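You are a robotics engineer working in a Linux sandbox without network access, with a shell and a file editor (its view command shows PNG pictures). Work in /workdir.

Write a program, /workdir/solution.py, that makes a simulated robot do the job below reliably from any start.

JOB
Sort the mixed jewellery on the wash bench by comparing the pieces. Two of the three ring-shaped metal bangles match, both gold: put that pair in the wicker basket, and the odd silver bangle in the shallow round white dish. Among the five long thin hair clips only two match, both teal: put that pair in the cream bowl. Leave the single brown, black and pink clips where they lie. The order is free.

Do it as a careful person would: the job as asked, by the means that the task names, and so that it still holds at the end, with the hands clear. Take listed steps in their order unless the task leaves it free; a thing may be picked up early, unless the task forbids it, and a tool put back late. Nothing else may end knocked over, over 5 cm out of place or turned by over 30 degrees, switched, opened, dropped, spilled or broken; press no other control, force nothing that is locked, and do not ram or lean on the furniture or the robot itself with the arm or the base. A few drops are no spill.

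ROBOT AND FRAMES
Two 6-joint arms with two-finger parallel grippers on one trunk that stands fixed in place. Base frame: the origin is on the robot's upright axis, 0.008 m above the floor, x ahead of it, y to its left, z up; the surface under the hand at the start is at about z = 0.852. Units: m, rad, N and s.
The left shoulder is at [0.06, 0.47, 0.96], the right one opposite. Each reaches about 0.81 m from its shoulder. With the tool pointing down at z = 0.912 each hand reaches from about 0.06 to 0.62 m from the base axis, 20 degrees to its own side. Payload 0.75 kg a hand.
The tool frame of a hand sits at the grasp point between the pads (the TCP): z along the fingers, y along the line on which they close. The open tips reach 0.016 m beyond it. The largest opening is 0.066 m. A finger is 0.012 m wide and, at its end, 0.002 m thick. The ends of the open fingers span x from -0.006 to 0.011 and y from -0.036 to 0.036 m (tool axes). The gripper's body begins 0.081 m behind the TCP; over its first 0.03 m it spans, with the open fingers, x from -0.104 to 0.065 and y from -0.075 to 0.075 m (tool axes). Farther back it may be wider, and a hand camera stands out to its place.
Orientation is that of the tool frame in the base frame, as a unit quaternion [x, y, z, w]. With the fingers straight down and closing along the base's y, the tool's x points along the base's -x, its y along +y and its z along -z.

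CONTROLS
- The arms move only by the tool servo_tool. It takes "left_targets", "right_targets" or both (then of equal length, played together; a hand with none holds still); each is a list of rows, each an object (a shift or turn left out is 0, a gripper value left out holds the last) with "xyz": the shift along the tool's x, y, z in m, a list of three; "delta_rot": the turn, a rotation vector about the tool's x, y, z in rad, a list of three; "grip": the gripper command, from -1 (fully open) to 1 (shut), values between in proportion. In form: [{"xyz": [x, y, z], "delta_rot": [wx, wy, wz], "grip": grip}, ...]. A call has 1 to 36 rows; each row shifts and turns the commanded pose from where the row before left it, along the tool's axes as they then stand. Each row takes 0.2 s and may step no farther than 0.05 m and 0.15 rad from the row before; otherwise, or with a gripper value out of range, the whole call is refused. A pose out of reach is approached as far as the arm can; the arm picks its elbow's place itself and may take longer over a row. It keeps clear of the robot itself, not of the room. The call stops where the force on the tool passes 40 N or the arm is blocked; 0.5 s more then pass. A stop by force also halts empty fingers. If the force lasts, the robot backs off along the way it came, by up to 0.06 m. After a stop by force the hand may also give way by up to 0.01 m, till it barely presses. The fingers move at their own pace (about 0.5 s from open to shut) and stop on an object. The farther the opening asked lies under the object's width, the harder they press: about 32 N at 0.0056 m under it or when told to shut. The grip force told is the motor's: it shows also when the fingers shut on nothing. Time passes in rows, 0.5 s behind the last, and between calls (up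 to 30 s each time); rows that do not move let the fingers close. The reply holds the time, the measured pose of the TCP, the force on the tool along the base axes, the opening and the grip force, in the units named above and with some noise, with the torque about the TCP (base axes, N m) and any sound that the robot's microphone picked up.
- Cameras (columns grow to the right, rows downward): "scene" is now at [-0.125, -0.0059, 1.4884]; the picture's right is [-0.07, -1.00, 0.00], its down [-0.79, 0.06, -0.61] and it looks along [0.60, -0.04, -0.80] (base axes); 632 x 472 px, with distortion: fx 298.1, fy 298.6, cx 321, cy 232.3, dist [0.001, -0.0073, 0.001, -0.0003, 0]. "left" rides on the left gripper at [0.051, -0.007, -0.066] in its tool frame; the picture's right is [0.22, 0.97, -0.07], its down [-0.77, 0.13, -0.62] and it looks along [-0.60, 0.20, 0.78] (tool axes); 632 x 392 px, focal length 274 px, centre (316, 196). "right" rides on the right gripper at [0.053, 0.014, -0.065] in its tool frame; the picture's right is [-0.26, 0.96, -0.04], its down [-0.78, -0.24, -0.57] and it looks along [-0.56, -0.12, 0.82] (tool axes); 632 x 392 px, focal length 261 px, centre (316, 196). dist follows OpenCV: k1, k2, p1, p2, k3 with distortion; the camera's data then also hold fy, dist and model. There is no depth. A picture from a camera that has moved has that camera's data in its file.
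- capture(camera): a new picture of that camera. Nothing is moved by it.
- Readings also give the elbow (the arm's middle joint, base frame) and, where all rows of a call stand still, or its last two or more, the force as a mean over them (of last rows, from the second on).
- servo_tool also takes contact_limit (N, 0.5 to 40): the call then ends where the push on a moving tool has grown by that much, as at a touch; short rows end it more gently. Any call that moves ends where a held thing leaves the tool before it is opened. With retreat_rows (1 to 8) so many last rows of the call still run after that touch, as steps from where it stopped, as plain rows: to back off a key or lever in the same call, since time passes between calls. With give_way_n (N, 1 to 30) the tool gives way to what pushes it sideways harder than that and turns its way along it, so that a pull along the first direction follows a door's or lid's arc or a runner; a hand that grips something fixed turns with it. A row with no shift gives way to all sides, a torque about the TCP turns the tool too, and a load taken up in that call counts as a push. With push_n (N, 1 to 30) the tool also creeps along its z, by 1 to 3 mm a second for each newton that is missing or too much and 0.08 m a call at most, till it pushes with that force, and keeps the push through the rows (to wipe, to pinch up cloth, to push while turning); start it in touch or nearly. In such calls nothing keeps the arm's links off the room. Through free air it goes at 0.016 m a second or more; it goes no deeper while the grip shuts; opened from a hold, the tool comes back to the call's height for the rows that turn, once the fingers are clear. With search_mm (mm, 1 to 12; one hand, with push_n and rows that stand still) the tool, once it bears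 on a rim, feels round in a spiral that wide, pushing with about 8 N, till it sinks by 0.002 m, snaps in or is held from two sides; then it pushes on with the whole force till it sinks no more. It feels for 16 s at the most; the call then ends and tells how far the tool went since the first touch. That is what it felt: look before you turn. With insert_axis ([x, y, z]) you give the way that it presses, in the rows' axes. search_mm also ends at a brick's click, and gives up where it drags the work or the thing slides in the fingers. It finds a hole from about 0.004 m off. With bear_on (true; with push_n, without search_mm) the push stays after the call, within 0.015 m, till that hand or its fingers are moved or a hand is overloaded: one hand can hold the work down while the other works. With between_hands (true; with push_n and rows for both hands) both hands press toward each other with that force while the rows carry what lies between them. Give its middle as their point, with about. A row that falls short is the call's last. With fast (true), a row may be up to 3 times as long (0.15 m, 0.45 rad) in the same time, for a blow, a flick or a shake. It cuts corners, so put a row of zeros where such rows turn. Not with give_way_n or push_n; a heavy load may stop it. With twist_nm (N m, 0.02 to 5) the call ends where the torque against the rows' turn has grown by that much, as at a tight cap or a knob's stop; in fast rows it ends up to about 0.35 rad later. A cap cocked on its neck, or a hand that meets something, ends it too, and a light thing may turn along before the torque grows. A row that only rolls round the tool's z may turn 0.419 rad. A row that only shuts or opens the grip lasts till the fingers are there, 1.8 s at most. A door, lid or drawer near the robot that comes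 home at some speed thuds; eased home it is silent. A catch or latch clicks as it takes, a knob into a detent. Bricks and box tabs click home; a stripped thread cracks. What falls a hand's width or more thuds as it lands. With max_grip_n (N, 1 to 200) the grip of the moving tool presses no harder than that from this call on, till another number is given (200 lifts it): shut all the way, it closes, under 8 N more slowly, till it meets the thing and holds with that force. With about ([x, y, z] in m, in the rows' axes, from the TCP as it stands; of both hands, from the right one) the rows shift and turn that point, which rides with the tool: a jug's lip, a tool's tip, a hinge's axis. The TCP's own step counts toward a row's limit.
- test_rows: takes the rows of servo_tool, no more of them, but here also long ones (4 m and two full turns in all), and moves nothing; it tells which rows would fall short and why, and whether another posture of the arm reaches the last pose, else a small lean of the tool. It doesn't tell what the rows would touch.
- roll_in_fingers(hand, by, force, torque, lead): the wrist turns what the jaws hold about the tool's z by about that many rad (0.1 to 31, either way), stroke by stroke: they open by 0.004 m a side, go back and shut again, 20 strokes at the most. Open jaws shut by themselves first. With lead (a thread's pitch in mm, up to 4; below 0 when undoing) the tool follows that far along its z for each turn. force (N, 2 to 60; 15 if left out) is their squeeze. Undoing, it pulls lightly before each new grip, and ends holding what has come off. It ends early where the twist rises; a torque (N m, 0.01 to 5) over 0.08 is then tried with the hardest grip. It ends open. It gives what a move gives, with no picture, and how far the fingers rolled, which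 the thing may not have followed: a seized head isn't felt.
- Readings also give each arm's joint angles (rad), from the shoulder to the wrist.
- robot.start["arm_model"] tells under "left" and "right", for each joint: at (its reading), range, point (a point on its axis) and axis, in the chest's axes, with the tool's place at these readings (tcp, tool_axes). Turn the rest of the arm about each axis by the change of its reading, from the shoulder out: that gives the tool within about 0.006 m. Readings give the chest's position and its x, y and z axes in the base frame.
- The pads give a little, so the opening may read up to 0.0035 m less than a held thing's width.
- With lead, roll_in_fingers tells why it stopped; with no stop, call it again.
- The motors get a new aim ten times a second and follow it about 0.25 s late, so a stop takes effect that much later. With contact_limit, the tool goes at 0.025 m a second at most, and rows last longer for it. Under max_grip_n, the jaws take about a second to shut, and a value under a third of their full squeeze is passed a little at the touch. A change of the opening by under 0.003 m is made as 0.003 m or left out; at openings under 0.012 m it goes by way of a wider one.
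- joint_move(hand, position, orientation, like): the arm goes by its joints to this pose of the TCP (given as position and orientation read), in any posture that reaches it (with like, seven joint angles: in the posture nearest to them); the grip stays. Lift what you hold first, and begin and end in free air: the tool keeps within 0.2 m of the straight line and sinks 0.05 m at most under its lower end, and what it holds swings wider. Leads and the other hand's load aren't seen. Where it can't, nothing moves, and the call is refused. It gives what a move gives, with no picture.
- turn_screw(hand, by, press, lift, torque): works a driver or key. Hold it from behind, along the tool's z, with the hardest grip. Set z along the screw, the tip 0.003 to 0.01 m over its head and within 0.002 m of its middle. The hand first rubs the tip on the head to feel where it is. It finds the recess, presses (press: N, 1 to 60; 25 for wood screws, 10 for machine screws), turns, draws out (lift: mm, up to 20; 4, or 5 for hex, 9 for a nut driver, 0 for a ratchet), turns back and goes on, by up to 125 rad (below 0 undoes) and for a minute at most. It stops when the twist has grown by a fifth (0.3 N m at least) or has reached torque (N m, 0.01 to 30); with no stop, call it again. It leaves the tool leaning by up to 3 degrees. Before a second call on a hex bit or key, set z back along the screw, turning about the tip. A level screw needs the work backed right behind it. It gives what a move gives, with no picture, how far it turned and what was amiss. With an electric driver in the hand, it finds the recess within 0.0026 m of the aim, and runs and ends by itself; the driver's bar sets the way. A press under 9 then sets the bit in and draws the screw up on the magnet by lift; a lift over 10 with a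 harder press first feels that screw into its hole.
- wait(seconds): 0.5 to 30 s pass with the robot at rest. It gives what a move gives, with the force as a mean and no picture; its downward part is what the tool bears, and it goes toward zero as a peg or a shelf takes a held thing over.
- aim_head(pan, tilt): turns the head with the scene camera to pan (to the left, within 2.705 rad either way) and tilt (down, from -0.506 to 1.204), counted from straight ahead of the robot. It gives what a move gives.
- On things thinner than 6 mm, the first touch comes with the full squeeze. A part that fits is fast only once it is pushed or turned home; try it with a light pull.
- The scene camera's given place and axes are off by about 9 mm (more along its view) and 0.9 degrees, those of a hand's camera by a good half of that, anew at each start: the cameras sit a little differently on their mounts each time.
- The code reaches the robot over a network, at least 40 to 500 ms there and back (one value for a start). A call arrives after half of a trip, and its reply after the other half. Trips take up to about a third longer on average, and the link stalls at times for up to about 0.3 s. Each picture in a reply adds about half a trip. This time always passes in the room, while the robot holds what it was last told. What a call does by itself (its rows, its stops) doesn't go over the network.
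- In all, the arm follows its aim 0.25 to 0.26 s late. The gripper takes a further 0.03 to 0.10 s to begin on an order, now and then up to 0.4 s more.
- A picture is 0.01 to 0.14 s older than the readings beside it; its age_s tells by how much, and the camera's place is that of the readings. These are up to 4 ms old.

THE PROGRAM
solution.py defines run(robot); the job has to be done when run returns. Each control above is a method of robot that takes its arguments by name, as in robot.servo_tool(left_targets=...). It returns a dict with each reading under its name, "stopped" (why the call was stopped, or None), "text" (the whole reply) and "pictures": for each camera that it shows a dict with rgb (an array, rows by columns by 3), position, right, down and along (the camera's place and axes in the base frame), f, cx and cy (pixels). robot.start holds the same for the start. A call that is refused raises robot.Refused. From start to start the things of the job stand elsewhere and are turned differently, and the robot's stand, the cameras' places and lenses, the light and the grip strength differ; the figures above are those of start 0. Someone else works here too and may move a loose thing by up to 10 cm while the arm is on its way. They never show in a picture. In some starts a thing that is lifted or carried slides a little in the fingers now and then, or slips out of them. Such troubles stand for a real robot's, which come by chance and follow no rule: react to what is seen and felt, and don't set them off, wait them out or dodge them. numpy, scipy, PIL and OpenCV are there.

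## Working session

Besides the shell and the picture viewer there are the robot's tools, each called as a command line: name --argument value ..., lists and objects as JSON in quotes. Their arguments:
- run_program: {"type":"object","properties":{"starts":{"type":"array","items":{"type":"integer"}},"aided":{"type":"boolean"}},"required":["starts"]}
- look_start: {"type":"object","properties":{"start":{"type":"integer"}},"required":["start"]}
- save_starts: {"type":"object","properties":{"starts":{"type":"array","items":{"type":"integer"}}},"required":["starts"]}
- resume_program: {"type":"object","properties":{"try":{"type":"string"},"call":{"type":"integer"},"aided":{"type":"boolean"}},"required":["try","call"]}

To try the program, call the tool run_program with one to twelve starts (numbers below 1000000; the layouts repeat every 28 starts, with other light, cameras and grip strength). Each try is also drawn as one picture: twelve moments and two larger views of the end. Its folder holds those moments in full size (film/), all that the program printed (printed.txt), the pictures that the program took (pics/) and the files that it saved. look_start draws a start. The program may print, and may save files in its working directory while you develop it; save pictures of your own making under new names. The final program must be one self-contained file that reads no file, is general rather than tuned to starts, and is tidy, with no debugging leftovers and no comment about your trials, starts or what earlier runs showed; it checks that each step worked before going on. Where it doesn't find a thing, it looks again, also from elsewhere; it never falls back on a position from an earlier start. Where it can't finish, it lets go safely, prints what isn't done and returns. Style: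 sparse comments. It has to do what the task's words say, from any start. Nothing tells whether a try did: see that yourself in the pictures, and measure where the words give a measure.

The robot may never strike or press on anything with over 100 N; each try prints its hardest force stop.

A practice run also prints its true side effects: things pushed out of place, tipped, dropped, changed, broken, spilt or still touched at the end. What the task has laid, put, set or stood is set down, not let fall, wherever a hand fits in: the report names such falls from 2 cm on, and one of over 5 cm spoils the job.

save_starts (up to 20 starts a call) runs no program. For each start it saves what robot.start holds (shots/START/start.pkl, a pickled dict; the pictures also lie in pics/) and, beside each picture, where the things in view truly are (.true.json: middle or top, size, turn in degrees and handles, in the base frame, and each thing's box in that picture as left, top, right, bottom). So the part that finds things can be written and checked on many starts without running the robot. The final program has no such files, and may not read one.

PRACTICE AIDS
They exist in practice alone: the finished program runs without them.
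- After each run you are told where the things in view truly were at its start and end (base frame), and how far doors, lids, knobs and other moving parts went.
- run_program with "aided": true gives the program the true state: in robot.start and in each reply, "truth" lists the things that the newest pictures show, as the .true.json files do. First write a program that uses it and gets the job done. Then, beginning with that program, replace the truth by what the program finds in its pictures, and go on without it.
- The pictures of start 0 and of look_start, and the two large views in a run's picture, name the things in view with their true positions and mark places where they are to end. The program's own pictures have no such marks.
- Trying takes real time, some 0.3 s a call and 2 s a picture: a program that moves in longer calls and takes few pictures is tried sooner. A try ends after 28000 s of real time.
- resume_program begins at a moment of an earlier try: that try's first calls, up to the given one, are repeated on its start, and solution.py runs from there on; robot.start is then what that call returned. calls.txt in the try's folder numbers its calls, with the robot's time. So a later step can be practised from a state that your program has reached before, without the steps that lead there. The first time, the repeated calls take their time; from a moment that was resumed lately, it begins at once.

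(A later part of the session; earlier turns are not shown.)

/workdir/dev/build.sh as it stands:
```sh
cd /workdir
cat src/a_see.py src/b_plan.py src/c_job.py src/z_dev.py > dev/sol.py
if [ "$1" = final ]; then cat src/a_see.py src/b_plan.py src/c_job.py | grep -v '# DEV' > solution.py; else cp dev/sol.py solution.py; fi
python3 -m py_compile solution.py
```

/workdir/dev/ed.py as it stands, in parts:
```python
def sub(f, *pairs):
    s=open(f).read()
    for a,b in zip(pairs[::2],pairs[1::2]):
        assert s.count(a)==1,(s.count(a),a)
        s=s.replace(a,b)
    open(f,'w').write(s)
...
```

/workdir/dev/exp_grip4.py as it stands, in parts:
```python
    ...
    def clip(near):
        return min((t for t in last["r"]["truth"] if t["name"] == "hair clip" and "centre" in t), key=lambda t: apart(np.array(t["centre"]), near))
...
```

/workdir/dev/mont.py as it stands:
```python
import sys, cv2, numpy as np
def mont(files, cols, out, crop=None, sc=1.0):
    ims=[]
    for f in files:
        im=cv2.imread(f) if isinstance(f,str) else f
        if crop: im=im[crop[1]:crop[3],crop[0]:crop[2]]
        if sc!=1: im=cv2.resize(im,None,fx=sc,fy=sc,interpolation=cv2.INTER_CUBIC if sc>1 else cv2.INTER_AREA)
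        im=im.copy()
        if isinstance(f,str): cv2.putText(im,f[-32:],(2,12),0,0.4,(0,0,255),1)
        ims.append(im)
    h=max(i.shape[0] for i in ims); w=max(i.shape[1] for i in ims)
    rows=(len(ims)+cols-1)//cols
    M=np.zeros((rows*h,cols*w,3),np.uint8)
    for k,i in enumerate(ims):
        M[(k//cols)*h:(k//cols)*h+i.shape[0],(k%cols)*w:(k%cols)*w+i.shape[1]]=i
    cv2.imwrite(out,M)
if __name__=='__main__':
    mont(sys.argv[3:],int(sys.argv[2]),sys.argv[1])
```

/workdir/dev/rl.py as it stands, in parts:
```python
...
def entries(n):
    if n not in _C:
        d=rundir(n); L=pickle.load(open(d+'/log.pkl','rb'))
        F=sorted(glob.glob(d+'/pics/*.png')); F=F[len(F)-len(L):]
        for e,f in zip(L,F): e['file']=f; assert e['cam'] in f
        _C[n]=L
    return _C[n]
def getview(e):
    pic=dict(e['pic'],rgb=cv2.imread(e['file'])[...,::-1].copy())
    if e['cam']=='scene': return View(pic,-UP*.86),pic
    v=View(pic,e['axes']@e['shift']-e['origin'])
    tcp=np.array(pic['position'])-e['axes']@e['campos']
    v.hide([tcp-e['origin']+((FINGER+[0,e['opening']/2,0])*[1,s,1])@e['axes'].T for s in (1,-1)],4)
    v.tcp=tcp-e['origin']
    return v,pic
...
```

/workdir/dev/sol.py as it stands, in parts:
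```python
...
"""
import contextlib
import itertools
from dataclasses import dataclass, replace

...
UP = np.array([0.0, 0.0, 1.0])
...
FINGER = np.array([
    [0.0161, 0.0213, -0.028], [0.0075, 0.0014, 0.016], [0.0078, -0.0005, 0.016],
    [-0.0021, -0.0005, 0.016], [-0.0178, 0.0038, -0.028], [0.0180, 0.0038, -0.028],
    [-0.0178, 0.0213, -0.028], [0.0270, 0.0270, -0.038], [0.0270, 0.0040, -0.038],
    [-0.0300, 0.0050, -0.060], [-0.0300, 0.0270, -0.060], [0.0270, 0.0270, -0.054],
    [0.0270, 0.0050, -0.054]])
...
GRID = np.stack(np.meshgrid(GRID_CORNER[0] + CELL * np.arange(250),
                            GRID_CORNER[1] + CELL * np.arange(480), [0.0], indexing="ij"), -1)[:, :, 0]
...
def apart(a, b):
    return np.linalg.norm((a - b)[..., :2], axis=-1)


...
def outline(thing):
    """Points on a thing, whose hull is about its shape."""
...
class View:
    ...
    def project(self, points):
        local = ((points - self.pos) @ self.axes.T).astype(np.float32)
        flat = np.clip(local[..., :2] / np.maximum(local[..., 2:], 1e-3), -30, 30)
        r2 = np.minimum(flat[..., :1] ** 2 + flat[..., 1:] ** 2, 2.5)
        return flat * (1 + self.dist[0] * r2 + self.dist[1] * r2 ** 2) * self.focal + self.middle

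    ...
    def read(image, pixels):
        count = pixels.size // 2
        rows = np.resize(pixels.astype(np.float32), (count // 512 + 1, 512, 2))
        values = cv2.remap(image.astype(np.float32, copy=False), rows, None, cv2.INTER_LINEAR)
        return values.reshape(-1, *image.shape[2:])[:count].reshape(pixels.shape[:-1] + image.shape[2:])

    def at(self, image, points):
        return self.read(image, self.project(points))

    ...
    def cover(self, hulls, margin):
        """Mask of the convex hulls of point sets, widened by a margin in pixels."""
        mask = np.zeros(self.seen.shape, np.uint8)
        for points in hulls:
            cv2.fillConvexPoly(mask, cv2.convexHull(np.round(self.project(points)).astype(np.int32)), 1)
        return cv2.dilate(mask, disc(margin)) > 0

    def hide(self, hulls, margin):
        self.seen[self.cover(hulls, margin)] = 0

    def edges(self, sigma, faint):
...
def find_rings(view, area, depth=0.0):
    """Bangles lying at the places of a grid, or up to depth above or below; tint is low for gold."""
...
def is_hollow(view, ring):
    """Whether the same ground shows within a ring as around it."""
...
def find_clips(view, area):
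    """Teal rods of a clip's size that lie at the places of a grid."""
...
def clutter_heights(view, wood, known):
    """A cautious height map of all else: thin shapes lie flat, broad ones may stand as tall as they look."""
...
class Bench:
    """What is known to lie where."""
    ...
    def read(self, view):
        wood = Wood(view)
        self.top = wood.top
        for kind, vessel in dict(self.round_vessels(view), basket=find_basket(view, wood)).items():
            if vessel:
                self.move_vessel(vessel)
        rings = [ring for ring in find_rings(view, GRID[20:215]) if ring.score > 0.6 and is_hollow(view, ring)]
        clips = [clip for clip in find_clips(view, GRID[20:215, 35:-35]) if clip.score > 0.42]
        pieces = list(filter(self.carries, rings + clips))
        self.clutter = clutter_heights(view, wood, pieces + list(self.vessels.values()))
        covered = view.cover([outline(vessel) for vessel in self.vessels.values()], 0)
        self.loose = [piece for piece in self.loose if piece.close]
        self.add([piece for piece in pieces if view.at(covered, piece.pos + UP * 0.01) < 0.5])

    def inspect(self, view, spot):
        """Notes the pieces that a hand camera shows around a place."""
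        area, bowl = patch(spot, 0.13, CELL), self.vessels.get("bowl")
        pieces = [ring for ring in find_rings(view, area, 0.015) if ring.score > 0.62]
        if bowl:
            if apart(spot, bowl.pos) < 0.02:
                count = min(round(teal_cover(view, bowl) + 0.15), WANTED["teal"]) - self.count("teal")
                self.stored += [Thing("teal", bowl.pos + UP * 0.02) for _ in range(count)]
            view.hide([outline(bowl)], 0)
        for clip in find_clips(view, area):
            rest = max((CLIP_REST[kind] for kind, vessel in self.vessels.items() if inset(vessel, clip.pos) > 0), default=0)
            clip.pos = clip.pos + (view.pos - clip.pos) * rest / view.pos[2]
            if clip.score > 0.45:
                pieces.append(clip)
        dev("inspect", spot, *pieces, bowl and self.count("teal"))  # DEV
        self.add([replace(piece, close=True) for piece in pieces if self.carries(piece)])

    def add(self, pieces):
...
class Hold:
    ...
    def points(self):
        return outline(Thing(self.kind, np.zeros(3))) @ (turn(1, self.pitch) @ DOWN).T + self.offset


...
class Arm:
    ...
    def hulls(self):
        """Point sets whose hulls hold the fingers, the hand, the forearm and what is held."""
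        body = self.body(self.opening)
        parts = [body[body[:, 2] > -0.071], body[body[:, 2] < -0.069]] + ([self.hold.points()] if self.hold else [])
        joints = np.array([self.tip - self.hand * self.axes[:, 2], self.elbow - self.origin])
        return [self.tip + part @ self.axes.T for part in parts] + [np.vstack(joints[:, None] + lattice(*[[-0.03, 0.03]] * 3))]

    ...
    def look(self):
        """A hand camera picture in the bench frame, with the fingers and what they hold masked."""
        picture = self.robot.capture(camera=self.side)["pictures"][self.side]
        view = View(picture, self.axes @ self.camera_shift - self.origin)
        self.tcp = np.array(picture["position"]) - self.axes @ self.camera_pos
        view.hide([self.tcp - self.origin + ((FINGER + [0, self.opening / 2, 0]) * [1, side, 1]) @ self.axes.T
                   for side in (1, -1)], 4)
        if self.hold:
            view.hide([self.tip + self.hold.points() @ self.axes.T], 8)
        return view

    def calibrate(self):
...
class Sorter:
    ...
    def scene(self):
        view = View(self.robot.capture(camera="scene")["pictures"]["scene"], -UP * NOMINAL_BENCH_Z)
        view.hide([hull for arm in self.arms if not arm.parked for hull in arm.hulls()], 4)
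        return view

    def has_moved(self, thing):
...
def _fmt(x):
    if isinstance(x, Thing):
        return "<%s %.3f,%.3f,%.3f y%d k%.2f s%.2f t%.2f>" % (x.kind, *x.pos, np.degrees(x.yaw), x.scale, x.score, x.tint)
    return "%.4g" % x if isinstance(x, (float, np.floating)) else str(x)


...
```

```bash
cd /workdir && cat dev/lg.sh; sh dev/lg.sh 18 26 262 375 a | cut -c1-230
```

```text
# lg.sh run start from to [all]
f=$(printf 'runs/%03d_start%s/dev.txt' $1 $2)
if [ -n "$5" ]; then awk -v a=$3 -v b=$4 '$1>=a && $1<=b' $f | sed 's/ elb [0-9.]*//; s/  */ /g' | cut -c1-150
else awk -v a=$3 -v b=$4 '$1>=a && $1<=b' $f | grep -v '    \.\|scene$\|line_up\| survey\| ncc\|calibrate' | sed 's/ k1.00//g; s/  */ /g' | cut -c1-190; fi
 262.8 . r 19 [ 0.2509 -0.4472 1.0658] lag [ 1. 2.5 -4.5] F [10.8, 2.3, 5.6] 0.066 
 262.8 pic 40 scene
 262.8 survey <bowl 0.438,-0.012,0.000 y0 k1.06 s0.85 t0.04> <dish 0.630,0.144,0.000 y0 k0.97 s0.97 t0.11> <basket 0.452,0.199,-0.000 y-6 k0.98 s0.59 
 269.0 . l 17 [0.5871 0.1783 0.9934] lag [-1. 2.6 -2.6] F [-21.6, 10.0, -5.2] 0.066 
 269.0 pic 41 left {ngle 0.493,0.199,0.007 y172 t0} {dish 0.630,0.147,0.001 y-98 t0}
 269.0 inspect [0.63 0.1441 0. ] <silver 0.565,0.009,0.013 y0 k1.00 s0.75 t0.28> 2
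 269.0 grasp <silver 0.565,0.009,0.013 y0 k1.00 s0.75 t0.28> left 41 0 0.02 10.45 dish
 275.6 . l 21 [0.4945 0.0157 0.9507] lag [1.8 2.5 1.7] F [-6.0, 9.0, 2.9] 0.0202 
 275.6 pic 42 left {clip 0.432,-0.015,0.027 y-43 t14} {clip 0.442,-0.005,0.006 y50 t18} {ngle 0.561,0.004,0.001 y81 t0} {bowl 0.438,-0.009,0.001 y-83 
 275.6 spot <silver 0.590,-0.027,0.037 y0 k1.00 s0.56 t0.12>
 275.6 line_up [ 0.024 -0.0361 0.0234] [ 0.0023 -0.0046 0.8643]
 275.6 grasp <silver 0.586,-0.023,0.033 y0 k1.00 s0.75 t0.28> left 41 -16 0.026 7.325 dish
 278.9 . l 5 [0.5367 0.0326 0.9726] lag [-0.9 0.5 -1.5] F [-15.1, 14.9, -2.3] 0.0262 
 278.9 pic 43 left {clip 0.438,-0.001,0.002 y50 t18} {ngle 0.557,0.008,-0.003 y81 t0} {bowl 0.434,-0.005,-0.003 y-83 t0}
 278.9 spot
 283.1 . l 13 [0.2536 0.4464 1.0739] lag [ 3.6 -3.4 -0.4] F [11.5, -1.8, 6.2] 0.066 
 283.1 pic 44 scene
 283.1 survey <bowl 0.438,-0.012,0.000 y0 k1.06 s0.85 t0.04> <dish 0.630,0.144,0.000 y0 k0.97 s0.97 t0.11> <basket 0.451,0.199,-0.000 y-6 k0.98 s0.60 
 289.1 . l 17 [0.5869 0.178 0.9934] lag [-1.2 2.3 -2.6] F [-22.0, 10.2, -4.9] 0.066 
 289.1 pic 45 left {ngle 0.493,0.199,0.007 y172 t0} {dish 0.630,0.147,0.001 y-98 t0}
 289.1 inspect [0.63 0.1441 0. ] <silver 0.565,0.010,0.013 y0 k1.00 s0.76 t0.28> 2
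 289.1 grasp <silver 0.565,0.010,0.013 y0 k1.00 s0.76 t0.28> left 41 0 0.02 10.43 dish
 295.7 . l 21 [0.4948 0.0164 0.948 ] lag [ 2.2 2.8 -1.1] F [-9.8, 12.4, -0.7] 0.0198 
 295.7 pic 46 left {clip 0.432,-0.015,0.027 y-43 t14} {clip 0.442,-0.005,0.006 y50 t18} {ngle 0.561,0.004,0.001 y81 t0} {bowl 0.438,-0.009,0.001 y-83 
 295.7 spot
 299.9 . l 13 [0.2534 0.4467 1.0668] lag [ 3.4 -3.1 -3.5] F [9.7, -1.8, 6.2] 0.0655 
 299.9 pic 47 scene
 299.9 survey <bowl 0.438,-0.012,0.000 y0 k1.06 s0.85 t0.04> <dish 0.630,0.144,0.000 y0 k0.97 s0.97 t0.12> <basket 0.452,0.199,-0.000 y-6 k0.98 s0.60 
 305.9 . l 17 [0.5865 0.1781 0.995 ] lag [-1.7 2.4 -1. ] F [-22.0, 9.2, -6.5] 0.0655 
 305.9 pic 48 left {ngle 0.493,0.199,0.007 y172 t0} {dish 0.630,0.147,0.001 y-98 t0}
 305.9 inspect [0.63 0.1441 0. ] <silver 0.566,0.010,0.015 y0 k1.00 s0.77 t0.28> 2
 305.9 grasp <silver 0.566,0.010,0.015 y0 k1.00 s0.77 t0.28> left 35 8 0.026 9.854 dish
 312.9 . l 23 [0.4962 0.0272 0.9563] lag [ 1.1 3. -0.3] F [-10.5, 13.8, -0.6] 0.0255 
 312.9 pic 49 left {clip 0.432,-0.015,0.027 y-43 t14} {clip 0.442,-0.005,0.006 y50 t18} {ngle 0.561,0.004,0.001 y81 t0} {bowl 0.438,-0.009,0.001 y-83 
 312.9 spot <silver 0.569,0.009,-0.012 y0 k1.00 s0.75 t0.19> <silver 0.590,-0.026,0.039 y0 k1.00 s0.57 t-0.09>
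 312.9 line_up [ 0.0027 -0.0014 -0.0261] [ 0.001 -0.002 0.8563]
 315.7 . l 6 [ 0.5539 -0.0134 0.8908] lag [4.4 2.8 9.1] F [-18.7, 22.2, 1.9] 0.0253 
 316.8 . l 1 [ 0.5545 -0.014 0.8906] lag [9.5 5.1 8.9] F [-5.6, 9.8, 5.1] 0.0253 
 317.8 . l 1 [ 0.555 -0.0128 0.8895] lag [15.1 8.4 7.8] F [21.6, -15.6, 12.4] 0.0251 
 318.9 . l 1 [ 0.5435 -0.0219 0.8863] lag [9.5 2.9 4.6] F [7.8, -7.0, 5.6] 0.0253 
 318.9 pic 50 left {clip 0.461,-0.016,0.036 y-69 t21} {clip 0.442,-0.021,0.031 y46 t26} {ngle 0.558,0.005,0.005 y81 t0} {bowl 0.442,-0.025,-0.010 y-85
 318.9 spot <silver 0.562,0.011,-0.003 y0 k1.00 s0.56 t0.21>
 318.9 line_up [-0.0011 -0.0006 0.0009] [-0.0028 -0.0012 0.8611]
 320.5 . l 1 [ 0.543 -0.018 0.8785] lag [ 6. -0.4 -3.1] F [22.0, -21.9, 5.6] 0.0251 
 321.5 . l 1 [ 0.5452 -0.0146 0.8767] lag [ 5.7 0.5 -4.9] F [17.8, -18.7, 5.5] 0.0253 
 321.5 pic 51 left {clip 0.466,-0.012,0.029 y-64 t44} {clip 0.448,-0.019,0.015 y51 t35} {ngle 0.562,0.004,-0.000 y81 t0} {bowl 0.451,-0.021,-0.029 y-7
 321.5 spot <silver 0.572,0.011,-0.009 y0 k1.00 s0.55 t0.20>
 321.5 line_up [ 0.0042 0.0001 -0.0001] [ 0.0023 -0.0005 0.8602]
 323.2 . l 1 [ 0.5461 -0.0164 0.8816] lag [ 1.2 -0.6 -0. ] F [-19.8, 20.4, -1.3] 0.0255 
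 324.2 . l 1 [ 0.5505 -0.0145 0.8817] lag [ 0.9 -0.3 0.1] F [-21.1, 23.1, -2.5] 0.0255 
 324.2 pic 52 left {ngle 0.557,0.004,0.001 y81 t0}
 324.2 spot <silver 0.565,0.009,-0.008 y0 k1.00 s0.55 t0.23>
 324.2 line_up [ 0.003 -0.0007 -0.0003] [ 0.0013 -0.0013 0.8599]
 325.9 . l 1 [ 0.5507 -0.0142 0.881 ] lag [ 1.1 0. -0.6] F [-22.3, 23.6, -2.1] 0.0255 
 326.9 . l 1 [ 0.551 -0.0144 0.8759] lag [1.9 0.5 2.3] F [-10.8, 12.6, 3.4] 0.0255 
 328.0 . l 1 [ 0.5526 -0.0158 0.8732] lag [ 4.1 -0. 7.5] F [5.6, -5.0, 6.7] 0.0253 
 329.0 . l 1 [ 0.5533 -0.0159 0.8751] lag [ 0.8 -0.2 -2. ] F [-18.7, 19.8, -1.6] 0.0255 
 329.0 touch [ 0.0035 -0.0004 0.0178]
 330.1 . l 1 [ 0.5548 -0.0167 0.8803] lag [ 1.5 -0.9 -0.8] F [-22.7, 23.1, -2.3] 0.0255 
 331.3 . l 2 [ 0.5547 -0.0169 0.8802] lag [ 1.4 -1.1 -0.9] F [-23.7, 24.4, -2.7] 0.0255 
 333.4 . l 6 [0.5057 0.024 0.9449] lag [ 3.3 -0.4 -22. ] F [18.7, -19.7, 1.9] 0.0255 
 336.9 . l 13 [0.255 0.4455 1.0733] lag [ 5. -4.3 -1.6] F [9.2, -1.4, 4.6] 0.0655 
 336.9 pic 53 scene
 336.9 survey <bowl 0.414,-0.034,0.000 y0 k1.06 s0.83 t0.05> <dish 0.630,0.143,0.000 y0 k0.97 s0.97 t0.11> <basket 0.452,0.199,-0.000 y-6 k0.98 s0.59 
 336.9 grasp <silver 0.566,0.010,-0.008 y0 k1.00 s0.77 t0.28> left 35 8 0.026 4.288 dish
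 343.6 . l 17 [0.5114 0.061 0.9324] lag [-0.3 4.2 -2. ] F [-15.0, 11.5, -0.9] 0.0255 
 343.6 pic 54 left {ngle 0.561,0.004,0.001 y81 t0}
 343.6 spot <silver 0.563,0.002,-0.004 y0 k1.00 s0.80 t0.10>
 343.6 line_up [-0.0037 -0.0078 0.0036] [-0.0056 -0.0048 0.8639]
 346.1 . l 5 [ 0.5326 -0.0091 0.8882] lag [ 0.9 1.8 -1.1] F [-21.9, 19.2, -1.1] 0.0255 
 347.2 . l 1 [ 0.533 -0.0105 0.888 ] lag [ 2.1 2.3 -1.3] F [-22.0, 19.6, -2.6] 0.0255 
 347.2 pic 55 left {ngle 0.565,0.008,-0.003 y81 t0}
 347.2 spot <silver 0.564,0.010,-0.006 y0 k1.00 s0.65 t0.21>
 347.2 line_up [-0.0063 -0.0003 0.0052] [-0.0059 -0.001 0.8643]
 348.8 . l 1 [ 0.5291 -0.0069 0.876 ] lag [ 2.6 2.1 -13.2] F [14.7, -13.1, 1.7] 0.0255 
 348.8 pic 56 left {clip 0.427,-0.031,0.002 y57 t18} {ngle 0.565,0.004,-0.003 y81 t0}
 348.8 spot <silver 0.571,0.005,-0.010 y0 k1.00 s0.62 t0.24>
 348.8 line_up [ 0.0025 -0.0019 0.0008] [ 0.0005 -0.0027 0.8611]
 350.5 . l 1 [ 0.5327 -0.0112 0.8876] lag [-0.6 -0.1 -1.7] F [-22.1, 17.7, -2.1] 0.0255 
 351.5 . l 1 [ 0.5355 -0.0097 0.8885] lag [-0.7 -1. -0.8] F [-22.2, 18.7, -0.9] 0.0255 
 351.5 pic 57 left {ngle 0.558,0.006,-0.000 y81 t0}
 351.5 spot <silver 0.557,0.008,-0.003 y0 k1.00 s0.65 t0.22>
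 351.5 line_up [-0.0042 -0.0003 0.0041] [-0.0059 -0.0011 0.8643]
 353.2 . l 1 [ 0.536 -0.0094 0.8885] lag [-0.3 -0.6 -0.8] F [-22.0, 17.6, -0.6] 0.0255 
 354.2 . l 1 [ 0.5363 -0.0098 0.8859] lag [ 2. -2.3 4.6] F [4.3, -4.1, 6.5] 0.0255 
 355.3 . l 1 [ 0.5354 -0.0093 0.8781] lag [ 1.1 -1.8 4.7] F [4.1, -4.4, 6.0] 0.0255 
 356.3 . l 1 [ 0.5342 -0.0081 0.8694] lag [ 1.9 -1.9 4. ] F [4.8, -3.3, 6.0] 0.0255 
 357.4 . l 1 [ 0.5338 -0.0076 0.8667] lag [ 3.5 -1.8 3.8] F [14.3, -11.4, 10.6] 0.0255 
 358.4 . l 1 [ 0.5337 -0.0074 0.8667] lag [ 5.3 -1.7 6.3] F [17.3, -13.8, 10.1] 0.0253 
 359.5 . l 1 [ 0.5338 -0.0075 0.8667] lag [ 5.4 -1.8 8.8] F [12.5, -8.8, 11.2] 0.0255 
 360.5 . l 1 [ 0.534 -0.0075 0.8667] lag [ 5.5 -1.8 11.2] F [12.2, -9.2, 12.8] 0.0258 
 361.6 . l 1 [ 0.534 -0.0076 0.8667] lag [ 5.5 -1.9 13.7] F [11.0, -8.2, 14.7] 0.0258 
 362.6 . l 1 [ 0.5341 -0.0078 0.8695] lag [ 0.2 -0.3 -1.1] F [-22.0, 18.5, -0.7] 0.0255 
 362.6 touch [ 0.0052 -0.0006 0.0065]
 364.6 . l 2 [ 0.535 -0.0081 0.8707] lag [ 1.1 -0.5 0.1] F [-8.2, 7.4, 2.0] 0.0092 
 365.7 . l 1 [ 0.5365 -0.0084 0.8715] lag [ 2.5 -0.8 3.3] F [0.0, -0.4, 6.3] 0.0092 
 366.7 . l 1 [ 0.5362 -0.0084 0.8692] lag [ 2.2 -0.9 3.6] F [-3.6, 0.9, 4.5] 0.0092 
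 367.8 . l 1 [ 0.5362 -0.0086 0.8688] lag [ 2.2 -1. 5.6] F [3.2, -2.1, 5.1] 0.0092 
 368.8 . l 1 [ 0.5365 -0.0089 0.8659] lag [ 2.5 -1.3 5.2] F [4.3, -4.3, 6.7] 0.0092 
 369.9 . l 1 [ 0.537 -0.0089 0.8649] lag [ 3.9 -1.8 6.7] F [12.1, -8.7, 10.7] 0.0094 
 370.9 . l 1 [ 0.537 -0.0088 0.8649] lag [ 3.9 -1.7 9.2] F [12.5, -8.2, 12.1] 0.0094 
 372.0 . l 1 [ 0.5372 -0.0092 0.8651] lag [ 0.2 -0.3 2.2] F [-22.4, 17.2, 1.7] 0.0092 
 373.4 . l 2 [ 0.5382 -0.0087 0.8651] lag [1.1 0.1 2.2] F [-20.3, 16.4, 0.9] 0.0035 
 373.4 shut 0.0035
 374.9 . l 3 [ 0.5358 -0.0066 0.8784] lag [ -0.8 1.8 -24.4] F [-7.5, 6.1, -7.1] 0.0035 
 374.9 pic 58 scene
 374.9 release 2.607 [0. 0. 0.0172] [-33.4602 -16. ]
```

```bash
cd /workdir && cat dev/rl.py; cat dev/t_all.py; ls runs/018_start26 runs/018_start26/pics | head -30
```

```text
import sys,glob,pickle,json; sys.path[:0]=['dev']
from mont import *
from sol import *; import sol
def rundir(n): return glob.glob('runs/%03d_start%s'%(int(str(n).split(':')[0]),(str(n).split(':')+['*'])[1]))[0]
_C={}
def entries(n):
    if n not in _C:
        d=rundir(n); L=pickle.load(open(d+'/log.pkl','rb'))
        F=sorted(glob.glob(d+'/pics/*.png')); F=F[len(F)-len(L):]
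        for e,f in zip(L,F): e['file']=f; assert e['cam'] in f
        _C[n]=L
    return _C[n]
def getview(e):
    pic=dict(e['pic'],rgb=cv2.imread(e['file'])[...,::-1].copy())
    if e['cam']=='scene': return View(pic,-UP*.86),pic
    v=View(pic,e['axes']@e['shift']-e['origin'])
    tcp=np.array(pic['position'])-e['axes']@e['campos']
    v.hide([tcp-e['origin']+((FINGER+[0,e['opening']/2,0])*[1,s,1])@e['axes'].T for s in (1,-1)],4)
    v.tcp=tcp-e['origin']
    return v,pic
def draw(im,v,t,col=(0,0,255)):
    for p in v.project(outline(t)): cv2.circle(im,(int(p[0]),int(p[1])),1,col,-1)
if __name__=='__main__':
    L=entries(sys.argv[1]); ims=[]
    for k in sys.argv[2:]:
        im=cv2.imread(L[int(k)]['file']); cv2.putText(im,k,(4,22),0,.8,(0,0,255),2); ims.append(im)
    mont(ims,2 if len(ims)<5 else 3,'dev/m0.png',sc=1 if len(ims)<5 else .8)
from rl import *
import os
from multiprocessing import Pool
def check(job):
    cv2.setNumThreads(1)
    name,pic,T=job
    v=View(pic,-UP*.86); b=Bench(); b.read(v)
    P=[t for t in T if t['name'] in('hair clip','bangle') and 'centre' in t]
    out=[]
    for p in b.loose:
        d=min(apart(p.pos,np.array(t['centre'])) for t in P if (t['name']=='bangle')==(p.kind!='teal'))
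        out.append('%s%.2f%s'%(p.kind[0],p.score,'' if d<.04 else ' FP'+sol._fmt(p)))
    return name,len(b.vessels),len(out),' '.join(out)
if __name__=='__main__':
    jobs=[]
    for a in sys.argv[1:]:
        if a=='shots':
            for s in sorted(map(int,os.listdir('shots'))):
                st=pickle.load(open(f'shots/{s}/start.pkl','rb'))
                T=json.load(open(glob.glob(f'shots/{s}/pics/*scene*.true.json')[0]))
                jobs.append((s,st['pictures']['scene'],T if isinstance(T,list) else T.get('things',T)))
        else:
            e=[e for e in entries(a) if e['cam']=='scene'][0]; jobs.append((a,getview(e)[1],e['truth']))
    for r in Pool(4).map(check,jobs): print(*r)
runs/018_start26:
calls.txt
dev.txt
film
film.png
log.pkl
moves.pkl
pics
printed.txt
solution.py

runs/018_start26/pics:
000_left.json
000_left.png
000_right.json
000_right.png
000_scene.json
000_scene.png
003_left.json
003_left.png
007_right.json
007_right.png
009_scene.json
009_scene.png
011_left.json
011_left.png
014_left.json
014_left.png
037_scene.json
037_scene.png
```

```bash
cd /workdir && grep survey runs/018_start26/dev.txt | sed 's/<bowl[^>]*>//; s/<dish[^>]*>//; s/<basket[^>]*>//' | cut -c1-260; cat > dev/t_x.py <<'E'
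from rl import *
L=entries('18:26')
ims=[]
for k in (0,40):
    e=L[k] if L[k]['cam']=='scene' else [e for e in L if e['cam']=='scene'][0]
    v,pic=getview(e)
    for r in find_rings(v,GRID[20:215]): print(k,sol._fmt(r),is_hollow(v,r))
    c=v.project(np.array([.56,0,0])).astype(int)
    im=cv2.imread(e['file'])[c[1]-50:c[1]+70,c[0]-80:c[0]+80]
    ims.append(cv2.resize(im,None,fx=4,fy=4,interpolation=cv2.INTER_CUBIC))
cv2.imwrite('dev/m0.png',np.hstack(ims))
E
python3 dev/t_x.py
```

```text
   8.1 survey    <gold 0.395,0.372,0.000 y0 k1.00 s0.87 t-0.44> <gold 0.507,0.381,0.000 y0 k1.00 s0.86 t-0.39> <teal 0.326,-0.207,0.000 y26 k1.00 s0.84 t0.05> <teal 0.495,-0.136,0.000 y102 k1.00 s0.77 t0.06>
  65.8 survey    <gold 0.507,0.381,0.000 y0 k1.00 s0.86 t-0.38> <teal 0.325,-0.207,0.000 y26 k1.00 s0.84 t0.05> <teal 0.495,-0.137,0.000 y102 k1.00 s0.77 t0.06>
 123.1 survey    <teal 0.325,-0.207,0.000 y26 k1.00 s0.84 t0.05> <teal 0.495,-0.137,0.000 y102 k1.00 s0.77 t0.06>
 139.0 survey    <teal 0.320,-0.155,0.000 y38 k1.00 s0.85 t0.06> <teal 0.493,-0.137,0.000 y103 k1.00 s0.77 t0.06>
 199.2 survey    <teal 0.495,-0.136,0.000 y102 k1.00 s0.77 t0.06>
 262.8 survey   
 283.1 survey   
 299.9 survey   
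 336.9 survey    <silver 0.566,0.010,-0.008 y0 k1.00 s0.77 t0.28>
 398.7 survey   
0 <gold 0.395,0.372,0.000 y0 k1.00 s0.87 t-0.44> True
0 <gold 0.507,0.381,0.000 y0 k1.00 s0.86 t-0.39> True
0 <silver 0.572,0.004,0.000 y0 k1.00 s0.51 t0.07> True
0 <silver 0.674,-0.624,0.000 y0 k1.00 s0.50 t0.06> False
0 <silver 0.598,-0.228,0.000 y0 k1.00 s0.48 t0.03> False
0 <silver 0.556,-0.214,0.000 y0 k1.00 s0.48 t-0.04> False
0 <silver 0.698,0.031,0.000 y0 k1.00 s0.46 t0.03> False
0 <gold 0.694,-0.511,0.000 y0 k1.00 s0.46 t-0.15> False
0 <silver 0.549,0.078,0.000 y0 k1.00 s0.45 t-0.02> True
0 <silver 0.588,-0.290,0.000 y0 k1.00 s0.45 t-0.06> True
0 <silver 0.411,0.577,0.000 y0 k1.00 s0.44 t-0.02> True
0 <silver 0.508,-0.602,0.000 y0 k1.00 s0.43 t-0.09> False
0 <silver 0.445,0.006,0.000 y0 k1.00 s0.38 t0.01> True
0 <silver 0.652,0.125,0.000 y0 k1.00 s0.38 t0.02> True
0 <silver 0.631,0.140,0.000 y0 k1.00 s0.38 t0.04> True
0 <silver 0.434,-0.020,0.000 y0 k1.00 s0.34 t-0.02> True
40 <gold 0.417,0.194,0.000 y0 k1.00 s0.72 t-0.28> True
40 <gold 0.504,0.202,0.000 y0 k1.00 s0.67 t-0.25> True
40 <silver 0.572,0.003,0.000 y0 k1.00 s0.51 t0.06> True
40 <silver 0.674,-0.625,0.000 y0 k1.00 s0.50 t0.06> False
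40 <silver 0.555,-0.213,0.000 y0 k1.00 s0.48 t-0.04> False
40 <silver 0.517,-0.013,0.000 y0 k1.00 s0.47 t0.01> True
40 <silver 0.598,-0.229,0.000 y0 k1.00 s0.47 t0.02> False
40 <gold 0.652,-0.698,0.000 y0 k1.00 s0.46 t-0.14> False
40 <gold 0.693,-0.510,0.000 y0 k1.00 s0.46 t-0.16> False
40 <silver 0.698,0.031,0.000 y0 k1.00 s0.45 t0.03> False
40 <silver 0.588,-0.290,0.000 y0 k1.00 s0.45 t-0.06> True
40 <silver 0.550,0.077,0.000 y0 k1.00 s0.43 t-0.02> True
40 <silver 0.406,0.575,0.000 y0 k1.00 s0.43 t-0.03> True
40 <silver 0.653,0.125,0.000 y0 k1.00 s0.38 t0.02> True
40 <silver 0.631,0.140,0.000 y0 k1.00 s0.38 t0.04> True
```

View /workdir/dev/m0.png

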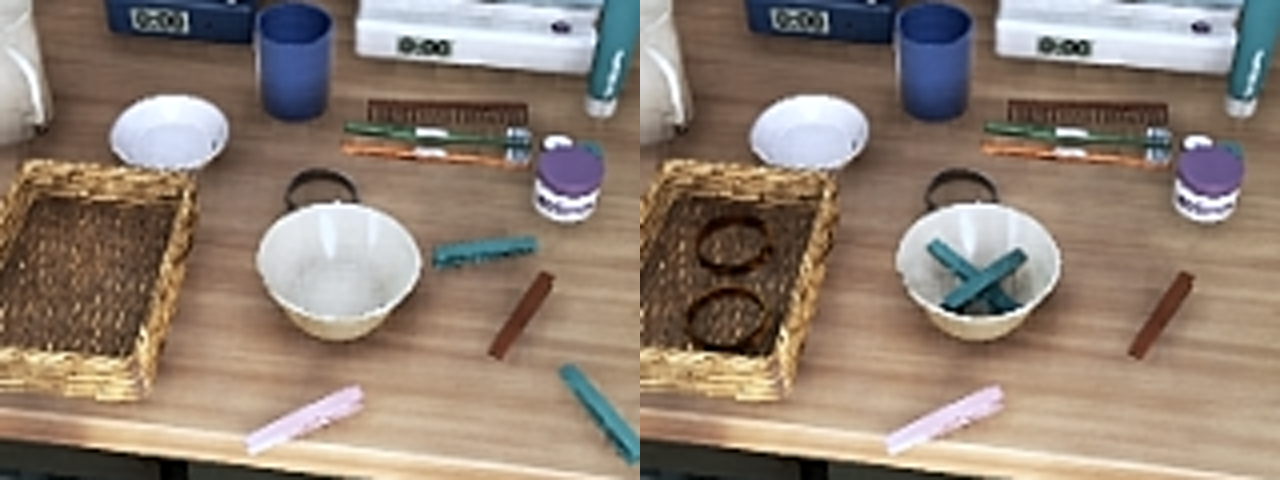

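```bash
cd /workdir && cat dev/ed.py && python3 dev/t_all.py shots > /tmp/before.txt; cat > /tmp/e1.py <<'E'
import sys; sys.path.insert(0,'dev')
from ed import *
sub(A,'import contextlib\n','import contextlib\nimport copy\n')
sub(A,'''    def hide(self, hulls, margin):
        self.seen[self.cover(hulls, margin)] = 0
''','''    def hiding(self, hulls, margin):
        view = copy.copy(self)
        view.seen = self.seen * ~self.cover(hulls, margin)
        return view
''')
sub(A,'''        rings = [ring for ring in find_rings(view, GRID[20:215]) if ring.score > 0.6 and is_hollow(view, ring)]
        clips = [clip for clip in find_clips(view, GRID[20:215, 35:-35]) if clip.score > 0.42]
        pieces = list(filter(self.carries, rings + clips))
        self.clutter = clutter_heights(view, wood, pieces + list(self.vessels.values()))
        covered = view.cover([outline(vessel) for vessel in self.vessels.values()], 0)
        self.loose = [piece for piece in self.loose if piece.close]
        self.add([piece for piece in pieces if view.at(covered, piece.pos + UP * 0.01) < 0.5])
''','''        view = view.hiding(map(outline, self.vessels.values()), 2)
        rings = [ring for ring in find_rings(view, GRID[20:215]) if ring.score > 0.6 and is_hollow(view, ring)]
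        clips = [clip for clip in find_clips(view, GRID[20:215, 35:-35]) if clip.score > 0.42]
        pieces = list(filter(self.carries, rings + clips))
        self.clutter = clutter_heights(view, wood, pieces + list(self.vessels.values()))
        self.loose = [piece for piece in self.loose if piece.close]
        self.add(pieces)
''')
sub(A,"            view.hide([outline(bowl)], 0)\n","            view = view.hiding([outline(bowl)], 0)\n")
sub(C,'''        view.hide([hull for arm in self.arms if not arm.parked for hull in arm.hulls()], 4)
        return view
''','''        return view.hiding([hull for arm in self.arms if not arm.parked for hull in arm.hulls()], 4)
''')
sub(B,'''        view.hide([self.tcp - self.origin + ((FINGER + [0, self.opening / 2, 0]) * [1, side, 1]) @ self.axes.T
                   for side in (1, -1)], 4)
        if self.hold:
            view.hide([self.tip + self.hold.points() @ self.axes.T], 8)
        return view
''','''        view = view.hiding([self.tcp - self.origin + ((FINGER + [0, self.opening / 2, 0]) * [1, side, 1]) @ self.axes.T
                            for side in (1, -1)], 4)
        return view.hiding([self.tip + self.hold.points() @ self.axes.T], 8) if self.hold else view
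''')
E
python3 /tmp/e1.py && sh dev/build.sh && sed -i 's/    v.hide(/    v=v.hiding(/' dev/rl.py && python3 dev/t_all.py shots > /tmp/after.txt; paste -d'|' <(cut -c1-70 /tmp/before.txt) <(cut -c1-140 /tmp/after.txt)
```

```text
def sub(f, *pairs):
    s=open(f).read()
    for a,b in zip(pairs[::2],pairs[1::2]):
        assert s.count(a)==1,(s.count(a),a)
        s=s.replace(a,b)
    open(f,'w').write(s)
def between(f,a,b,new):
    s=open(f).read(); assert s.count(a)==1,(s.count(a),a); i=s.index(a); j=s.index(b,i+1) if b else len(s)
    open(f,'w').write(s[:i]+new+s[j:])
A,B,C='src/a_see.py','src/b_plan.py','src/c_job.py'
0 1 5 g0.92 s0.89 g0.74 t0.84 t0.83|0 1 5 g0.92 s0.89 g0.74 t0.84 t0.83
1 1 4 g0.92 g0.81 t0.85 t0.81|1 1 4 g0.92 g0.81 t0.85 t0.81
2 3 3 g0.90 t0.82 t0.61|2 3 3 g0.90 t0.82 t0.60
3 3 4 g0.92 g0.82 t0.76 t0.70|3 3 4 g0.92 g0.82 t0.75 t0.63
4 3 5 g0.92 g0.77 s0.73 t0.76 t0.76|4 3 5 g0.92 g0.77 s0.72 t0.76 t0.76
5 1 5 g0.93 g0.86 s0.73 t0.78 t0.73|5 1 5 g0.93 g0.86 s0.73 t0.78 t0.73
6 1 4 g0.91 g0.79 t0.79 t0.63|6 1 4 g0.91 g0.79 t0.79 t0.63
7 3 5 g0.94 g0.84 s0.83 t0.77 t0.72|7 3 5 g0.94 g0.84 s0.83 t0.77 t0.72
8 3 4 g0.89 g0.88 t0.81 t0.53|8 3 4 g0.89 g0.88 t0.81 t0.53
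9 1 4 g0.81 s0.75 t0.83 t0.81|9 1 4 g0.81 s0.75 t0.83 t0.81
10 3 2 g0.89 t0.85|10 3 2 g0.89 t0.85
11 3 4 g0.91 g0.80 t0.83 t0.81|11 3 4 g0.91 g0.80 t0.81 t0.79
12 3 5 g0.91 g0.83 s0.78 t0.81 t0.70|12 3 5 g0.91 g0.83 s0.78 t0.81 t0.70
13 1 3 g0.88 t0.79 t0.73 FP<teal 0.483,-0.261,0.000 y133 k1.00 s0.73 t|13 1 3 g0.88 t0.79 t0.73 FP<teal 0.483,-0.261,0.000 y133 k1.00 s0.73 t-0.12>
14 3 5 g0.88 g0.83 s0.80 t0.78 t0.74|14 3 5 g0.88 g0.83 s0.80 t0.78 t0.74
15 1 3 g0.87 s0.68 t0.80|15 1 3 g0.87 s0.68 t0.80
16 3 5 g0.93 g0.89 s0.82 t0.83 t0.58|16 3 5 g0.93 g0.89 s0.82 t0.83 t0.58
17 3 4 g0.91 g0.85 s0.69 t0.66|17 3 4 g0.91 g0.85 s0.69 t0.66
18 3 5 g0.92 g0.82 s0.74 t0.78 t0.77|18 3 5 g0.92 g0.82 s0.82 t0.78 t0.77
19 1 5 g0.89 g0.85 s0.64 FP<silver 0.468,-0.118,0.000 y0 k1.00 s0.64 t|19 1 5 g0.89 g0.85 s0.64 FP<silver 0.468,-0.118,0.000 y0 k1.00 s0.64 t0.07> t0.82 t0.66
20 3 3 g0.89 t0.68 t0.46|20 3 3 g0.89 t0.68 t0.45
21 3 4 g0.92 s0.81 t0.73 t0.59|21 3 4 g0.92 s0.81 t0.73 t0.59
22 3 4 g0.90 g0.86 t0.81 t0.79|22 3 4 g0.90 g0.86 t0.81 t0.79
23 3 5 g0.91 s0.84 g0.81 t0.84 t0.74|23 3 5 g0.91 s0.84 g0.81 t0.84 t0.71
24 3 4 g0.91 g0.81 t0.83 t0.78|24 3 5 g0.91 g0.81 s0.61 t0.83 t0.78
25 3 3 g0.87 t0.84 t0.74|25 3 3 g0.87 t0.84 t0.68
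26 3 4 g0.85 g0.77 t0.84 t0.79|26 3 5 g0.85 g0.77 s0.69 t0.84 t0.74
27 3 5 g0.91 g0.83 s0.63 t0.85 t0.82|27 3 5 g0.91 g0.83 s0.76 t0.85 t0.81
```

```bash
cd /workdir && R=$(ls runs | grep -E '^0(0[6-9]|1[0178])_' | while read d; do [ -f runs/$d/log.pkl ] && echo $d | sed 's/^0*//; s/_start/:/'; done | tr '\n' ' '); echo $R; time python3 dev/t_all.py $R
```

```text
6:56 7:0 8:1 8:2 8:3 8:6 9:1 9:15 9:17 9:19 10:1 10:17 10:4 10:5 10:7 10:8 11:10 11:11 11:12 11:17 11:4 11:9 17:11 17:13 17:17 18:14 18:16 18:18 18:20 18:21 18:22 18:23 18:24 18:25 18:26 18:27Traceback (most recent call last):
  File "/workdir/dev/t_all.py", line 23, in <module>
    e=[e for e in entries(a) if e['cam']=='scene'][0]; jobs.append((a,getview(e)[1],e['truth']))
                  ~~~~~~~^^^
  File "/workdir/dev/rl.py", line 10, in entries
    for e,f in zip(L,F): e['file']=f; assert e['cam'] in f
                         ~^^^^^^^^
TypeError: 'tuple' object does not support item assignment

real	0m0.403s
user	0m0.534s
sys	0m0.065s
```

```bash
cd /workdir && R="8:1 8:2 8:3 8:6 9:1 9:15 9:17 9:19 10:4 10:5 10:7 10:8 11:10 11:11 11:12 11:9 17:13 17:17 18:14 18:16 18:18 18:20 18:21 18:22 18:23 18:24 18:25 18:26 18:27"; echo $R > dev/R.txt; time python3 dev/t_all.py $R
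```

```text
8:1 3 5 g0.90 g0.89 s0.85 t0.84 t0.78
8:2 3 5 g0.92 s0.86 g0.85 t0.82 t0.56
8:3 3 5 g0.92 g0.88 s0.84 t0.76 t0.62
8:6 3 5 g0.91 g0.86 s0.71 t0.81 t0.66
9:1 3 5 g0.90 g0.89 s0.85 t0.84 t0.78
9:15 3 4 g0.88 g0.82 s0.68 t0.74
9:17 3 5 g0.89 g0.82 s0.78 t0.68 t0.59
9:19 3 5 g0.89 g0.83 s0.77 t0.84 t0.72 FP<teal 0.442,-0.223,0.000 y173 k1.00 s0.72 t0.03>
10:4 3 5 g0.89 g0.80 s0.77 t0.78 t0.77
10:5 3 5 g0.91 g0.89 s0.72 t0.78 FP<teal 0.473,-0.324,0.000 y160 k1.00 s0.78 t0.03> t0.72
10:7 3 5 g0.94 g0.88 s0.81 t0.78 t0.72
10:8 3 5 g0.91 g0.89 s0.81 t0.78 t0.54 FP<teal 0.454,-0.310,0.000 y159 k1.00 s0.54 t-0.07>
11:10 3 4 g0.90 g0.88 s0.81 t0.85
11:11 3 5 g0.91 g0.87 s0.80 t0.75 t0.69
11:12 3 5 g0.92 s0.88 g0.88 t0.82 t0.79
11:9 3 5 g0.88 g0.77 s0.73 t0.84 t0.79
17:13 3 5 g0.93 g0.86 s0.81 t0.79 t0.75
17:17 3 5 g0.88 g0.81 s0.78 t0.69 t0.60
18:14 3 5 g0.88 s0.87 g0.79 t0.77 t0.72
18:16 3 5 g0.93 g0.88 s0.87 t0.84 t0.56
18:18 3 5 g0.91 g0.90 s0.82 t0.79 t0.77
18:20 3 5 g0.90 g0.82 s0.78 t0.73 t0.58
18:21 3 5 g0.92 g0.89 s0.86 t0.72 t0.60
18:22 3 5 g0.92 g0.86 s0.74 t0.81 t0.80
18:23 3 5 g0.92 g0.89 s0.84 t0.83 t0.70
18:24 3 5 g0.91 g0.85 s0.76 t0.82 t0.82
18:25 3 5 g0.89 g0.87 s0.84 t0.83 t0.67 FP<teal 0.450,-0.281,0.000 y147 k1.00 s0.67 t0.01>
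18:26 3 5 g0.87 g0.86 s0.70 t0.84 t0.73
18:27 3 5 g0.91 g0.84 s0.82 t0.85 t0.83
real	0m15.519s
user	0m29.099s
sys	0m0.500s
```

```bash
cd /workdir && grep -n "hiding\|\.hide(" src/*.py | cut -c1-140; cat > dev/t_sv.py <<'E'
# every survey picture of the given runs: loose pieces found now, against the true places
from rl import *
from multiprocessing import Pool
def check(name):
    cv2.setNumThreads(1)
    L=entries(name); b=Bench(); out=[]
    for k,e in enumerate(L):
        if e['cam']!='scene' or not all(e['parked']): continue
        b.loose=[]; b.read(getview(e)[0])
        P=[t for f in L[max(0,k-1):] for t in f['truth'] or [] if t['name'] in('hair clip','hair clip jaw','bangle') and 'centre' in t]
        s=''
        for p in b.loose:
            d=min(apart(p.pos,np.array(t['centre'])) for t in P if (t['name']=='bangle')==(p.kind!='teal'))
            s+=p.kind[0]+('' if d<.04 else '[FP%d '%k+sol._fmt(p)+']')
        out.append(s or '-')
    return name,' '.join(out),'stored',len(b.stored)
if __name__=='__main__':
    for r in Pool(2).map(check,sys.argv[1:]): print(*r)
E
python3 dev/t_sv.py $(cat dev/R.txt)
```

```text
src/a_see.py:183:    def hiding(self, hulls, margin):
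src/a_see.py:535:        view = view.hiding(map(outline, self.vessels.values()), 2)
src/a_see.py:551:            view = view.hiding([outline(bowl)], 0)
src/b_plan.py:362:        view = view.hiding([self.tcp - self.origin + ((FINGER + [0, self.opening / 2, 0]) * [1, side, 1]) @ self.axes.T
src/b_plan.py:364:        return view.hiding([self.tip + self.hold.points() @ self.axes.T], 8) if self.hold else view
src/c_job.py:71:        return view.hiding([hull for arm in self.arms if not arm.parked for hull in arm.hulls()], 4)
8:1 ggstt gstt stt st s s - - - s - - - - s s - - - - - - - - - - - stored 0
8:2 gsgtt sgtt stt st s - stored 0
8:3 ggstt gstt stt st st st st stt st st st st s s s - - stored 0
8:6 ggstt gstt stt st s - stored 0
9:1 ggstt gstt stt stt stt st t t t stored 0
9:15 ggst gst st s - - - stored 0
9:17 ggstt gstt stt st t t t t t stored 0
9:19 ggstt gstt stt st s - stored 0
10:4 ggstt gstt stt st s - stored 0
10:5 ggstt gstt stt st s - stored 0
10:7 ggstt gstt ss[FP16 <silver 0.534,0.345,0.000 y0 k1.00 s0.60 t0.05>]tt ss[FP25 <silver 0.534,0.345,0.000 y0 k1.00 s0.60 t0.05>]t ss[FP33 <silver 0.534,0.345,0.000 y0 k1.00 s0.60 t0.05>] - stored 0
10:8 ggstt gstt stt stt st s - stored 0
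11:10 ggst gst st s s s - stored 0
11:11 ggstt gstt stt stt stt st t t t - stored 0
11:12 gsgtt gstt stt st s - stored 0
11:9 ggstt gstt stt st s - stored 0
17:13 ggstt gstt stt st s - stored 0
17:17 ggstt gstt stt stt st st st t t - stored 0
18:14 gsgtt ggtt gtt gtt gt g - stored 0
18:16 ggstt gstt stt stt st st s s s s s s - stored 0
18:18 ggstt gstt gstt stt stt st s - stored 0
18:20 ggstt gstt stt st s - stored 0
18:21 ggstt gstt stt st st s - stored 0
18:22 ggstt gstt stt st s - stored 0
18:23 ggstt gstt stt st s - stored 0
18:24 ggstt gstt stt st s - stored 0
18:25 ggstt gstt stt st s - stored 0
18:26 ggstt gstt stt stt st s s s s - stored 0
18:27 ggstt gstt stt st s s - stored 0
```

```bash
cd /workdir && for d in runs/0{08,09,10,11,17,18}_*; do grep -m1 survey $d/dev.txt | grep -o '<\(gold\|silver\)[^>]*>' | sed 's/<\(.\)[a-z]* [^ ]* y0 k1.00 s[0-9.]* t/\1/; s/>//' | tr '\n' ' '; echo -n "| "; grep ' spot <\(gold\|silver\)' $d/dev.txt | sed 's/.* spot <\(.\)[a-z]* [^ ]* y0 k1.00 s[0-9.]* t\([^>]*\)>.*/\2/' | tr '\n' ' ' | sed 's/0\././g' | cut -c1-110; done
```

```text
g-0.58 g-0.54 s-0.06 | -.46 -.38 -.18 -.74 -.44 -.52 -.04 .10 -.03 .07 .08 .11 .25 -.04 -.07 -.07 -.04 -.04 .15 .27 .29 -.65 -.48 -.4
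g-0.42 s-0.08 g-0.30 | -.24 -.40 -.64 -.53 -.35 -.32 -.74 -.10 .17 .21 .24 .00 
g-0.58 g-0.52 s-0.07 | -.38 -.57 -.52 -.41 .05 -.44 -.28 -.24 .11 .09 .09 -.04 
g-0.46 g-0.40 s0.01 | -.26 -.45 -.26 -.23 .03 -.30 -.28 -.06 .22 .33 -.00 
g-0.58 g-0.54 s-0.06 | -.44 -.77 -.64 -.48 -.55 -.24 .11 .23 .01 
g-0.51 g-0.40 s-0.00 | -.13 -.48 .14 -.17 -.37 .00 .13 .10 -.06 
g-0.50 g-0.48 s-0.10 | -.46 -.97 -.82 -.46 -.73 -.24 .06 .11 .13 -.02 
g-0.58 g-0.52 | -.64 -.50 -.41 -.58 -.50 -.65 -.35 .08 .14 -.00 
g-0.55 g-0.53 s-0.06 | -.48 -.76 -.16 -.47 -.49 -.35 .12 .29 .34 .01 
g-0.54 g-0.45 s-0.09 | -.30 -1.06 -.83 -.58 -.30 -.39 -.26 .00 .08 .07 -.00 
g-0.33 g-0.24 s-0.02 | -.18 -.89 -.37 -.24 -.28 -.13 .27 .26 .00 
g-0.43 g-0.43 s-0.03 | -.49 -.43 -.04 -.92 -.69 -.15 .11 .13 -.01 
g-0.43 g-0.36 s0.01 | -.33 -.25 -.38 -.33 -.32 -.62 -.13 -.03 -.01 .04 -.00 .03 -.01 
g-0.52 g-0.49 s-0.13 | -.02 -1.07 .00 -.14 -.45 .14 .18 .23 .19 -.04 
g-0.38 g-0.38 | -.21 -.67 -.44 -.65 -.60 -.59 -.22 .06 .27 .08 .14 .05 .14 .03 
g-0.39 g-0.31 s0.03 | -.31 -.55 -.51 -.46 -.38 -.32 -.56 -.60 -.08 .07 .10 .07 .01 -.00 
g-0.63 s-0.17 g-0.55 | -.43 -.31 -.38 -.74 -.88 -.98 -.92 -.58 -.00 -.01 -.01 
g-0.54 g-0.45 s-0.07 | -.31 -1.10 -.96 -.36 -.27 -.35 -.82 -.34 -.04 .08 -.00 
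g-0.34 g-0.24 s-0.02 | -.19 -.88 -.20 -.25 -.19 -.78 -.73 -.00 .19 .28 -.00 
g-0.54 g-0.36 s0.02 | -.57 -.94 -.14 -.42 -.35 -.26 .11 .22 .22 -.03 
g-0.39 g-0.30 s0.03 | -.30 -.56 -.49 -.33 -.38 -.28 -.56 -.59 -.19 .07 .06 .02 
g-0.79 g-0.62 | -.50 -.49 -.47 -.39 -.08 -.94 -.72 -.74 -.85 -.57 .07 -.01 -.01 
g-0.52 g-0.40 s-0.11 | -.30 -1.10 -.42 -.32 -.41 -.35 -.04 .11 -.01 
g-0.45 s-0.14 g-0.36 | -.06 -.47 .14 -.48 -.41 -.40 -.26 .11 .03 .07 .06 .12 -.00 
g-0.54 g-0.41 s-0.09 | -.25 -.25 .30 -.16 -.17 .07 -.03 .12 -.05 .16 .04 .13 .13 .06 .04 .05 .10 .11 -.03 
g-0.46 g-0.42 s0.00 | -.26 -1.19 -1.11 -.27 -.22 -.17 -1.19 .11 .05 .13 .18 .12 -.03 
g-0.44 g-0.33 s-0.11 | -.39 -.30 -.31 .08 -.30 -.68 -.03 .13 .16 -.02 
g-0.52 g-0.44 s-0.07 | -.20 -.29 -.26 .13 -.31 -.25 .05 .05 .13 -.02 
g-0.62 g-0.58 s0.04 | -.55 -.50 -.86 -.37 -1.04 -.93 -.67 -.01 .01 .02 .00 
g-0.44 g-0.40 s0.00 | -.37 -.35 -.03 -.77 -.60 -.40 .12 .25 -.02 
g-0.57 g-0.50 | -.16 -.32 -.12 -.15 -.63 -.14 .19 .30 -.04 
g-0.54 g-0.49 s-0.11 | -.88 -.81 -.73 -.66 -.83 -.17 .08 .24 .25 -.00 
g-0.44 g-0.39 | -.18 -.23 -.06 -.28 -.49 -.19 .12 .19 .21 .20 .23 .10 .21 .24 .22 .05 
g-0.40 g-0.38 s0.03 | -.21 -.58 -.49 -.34 -.46 -.34 -.40 -.34 .06 .06 .03 .06 .06 .09 .04 .02 
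```

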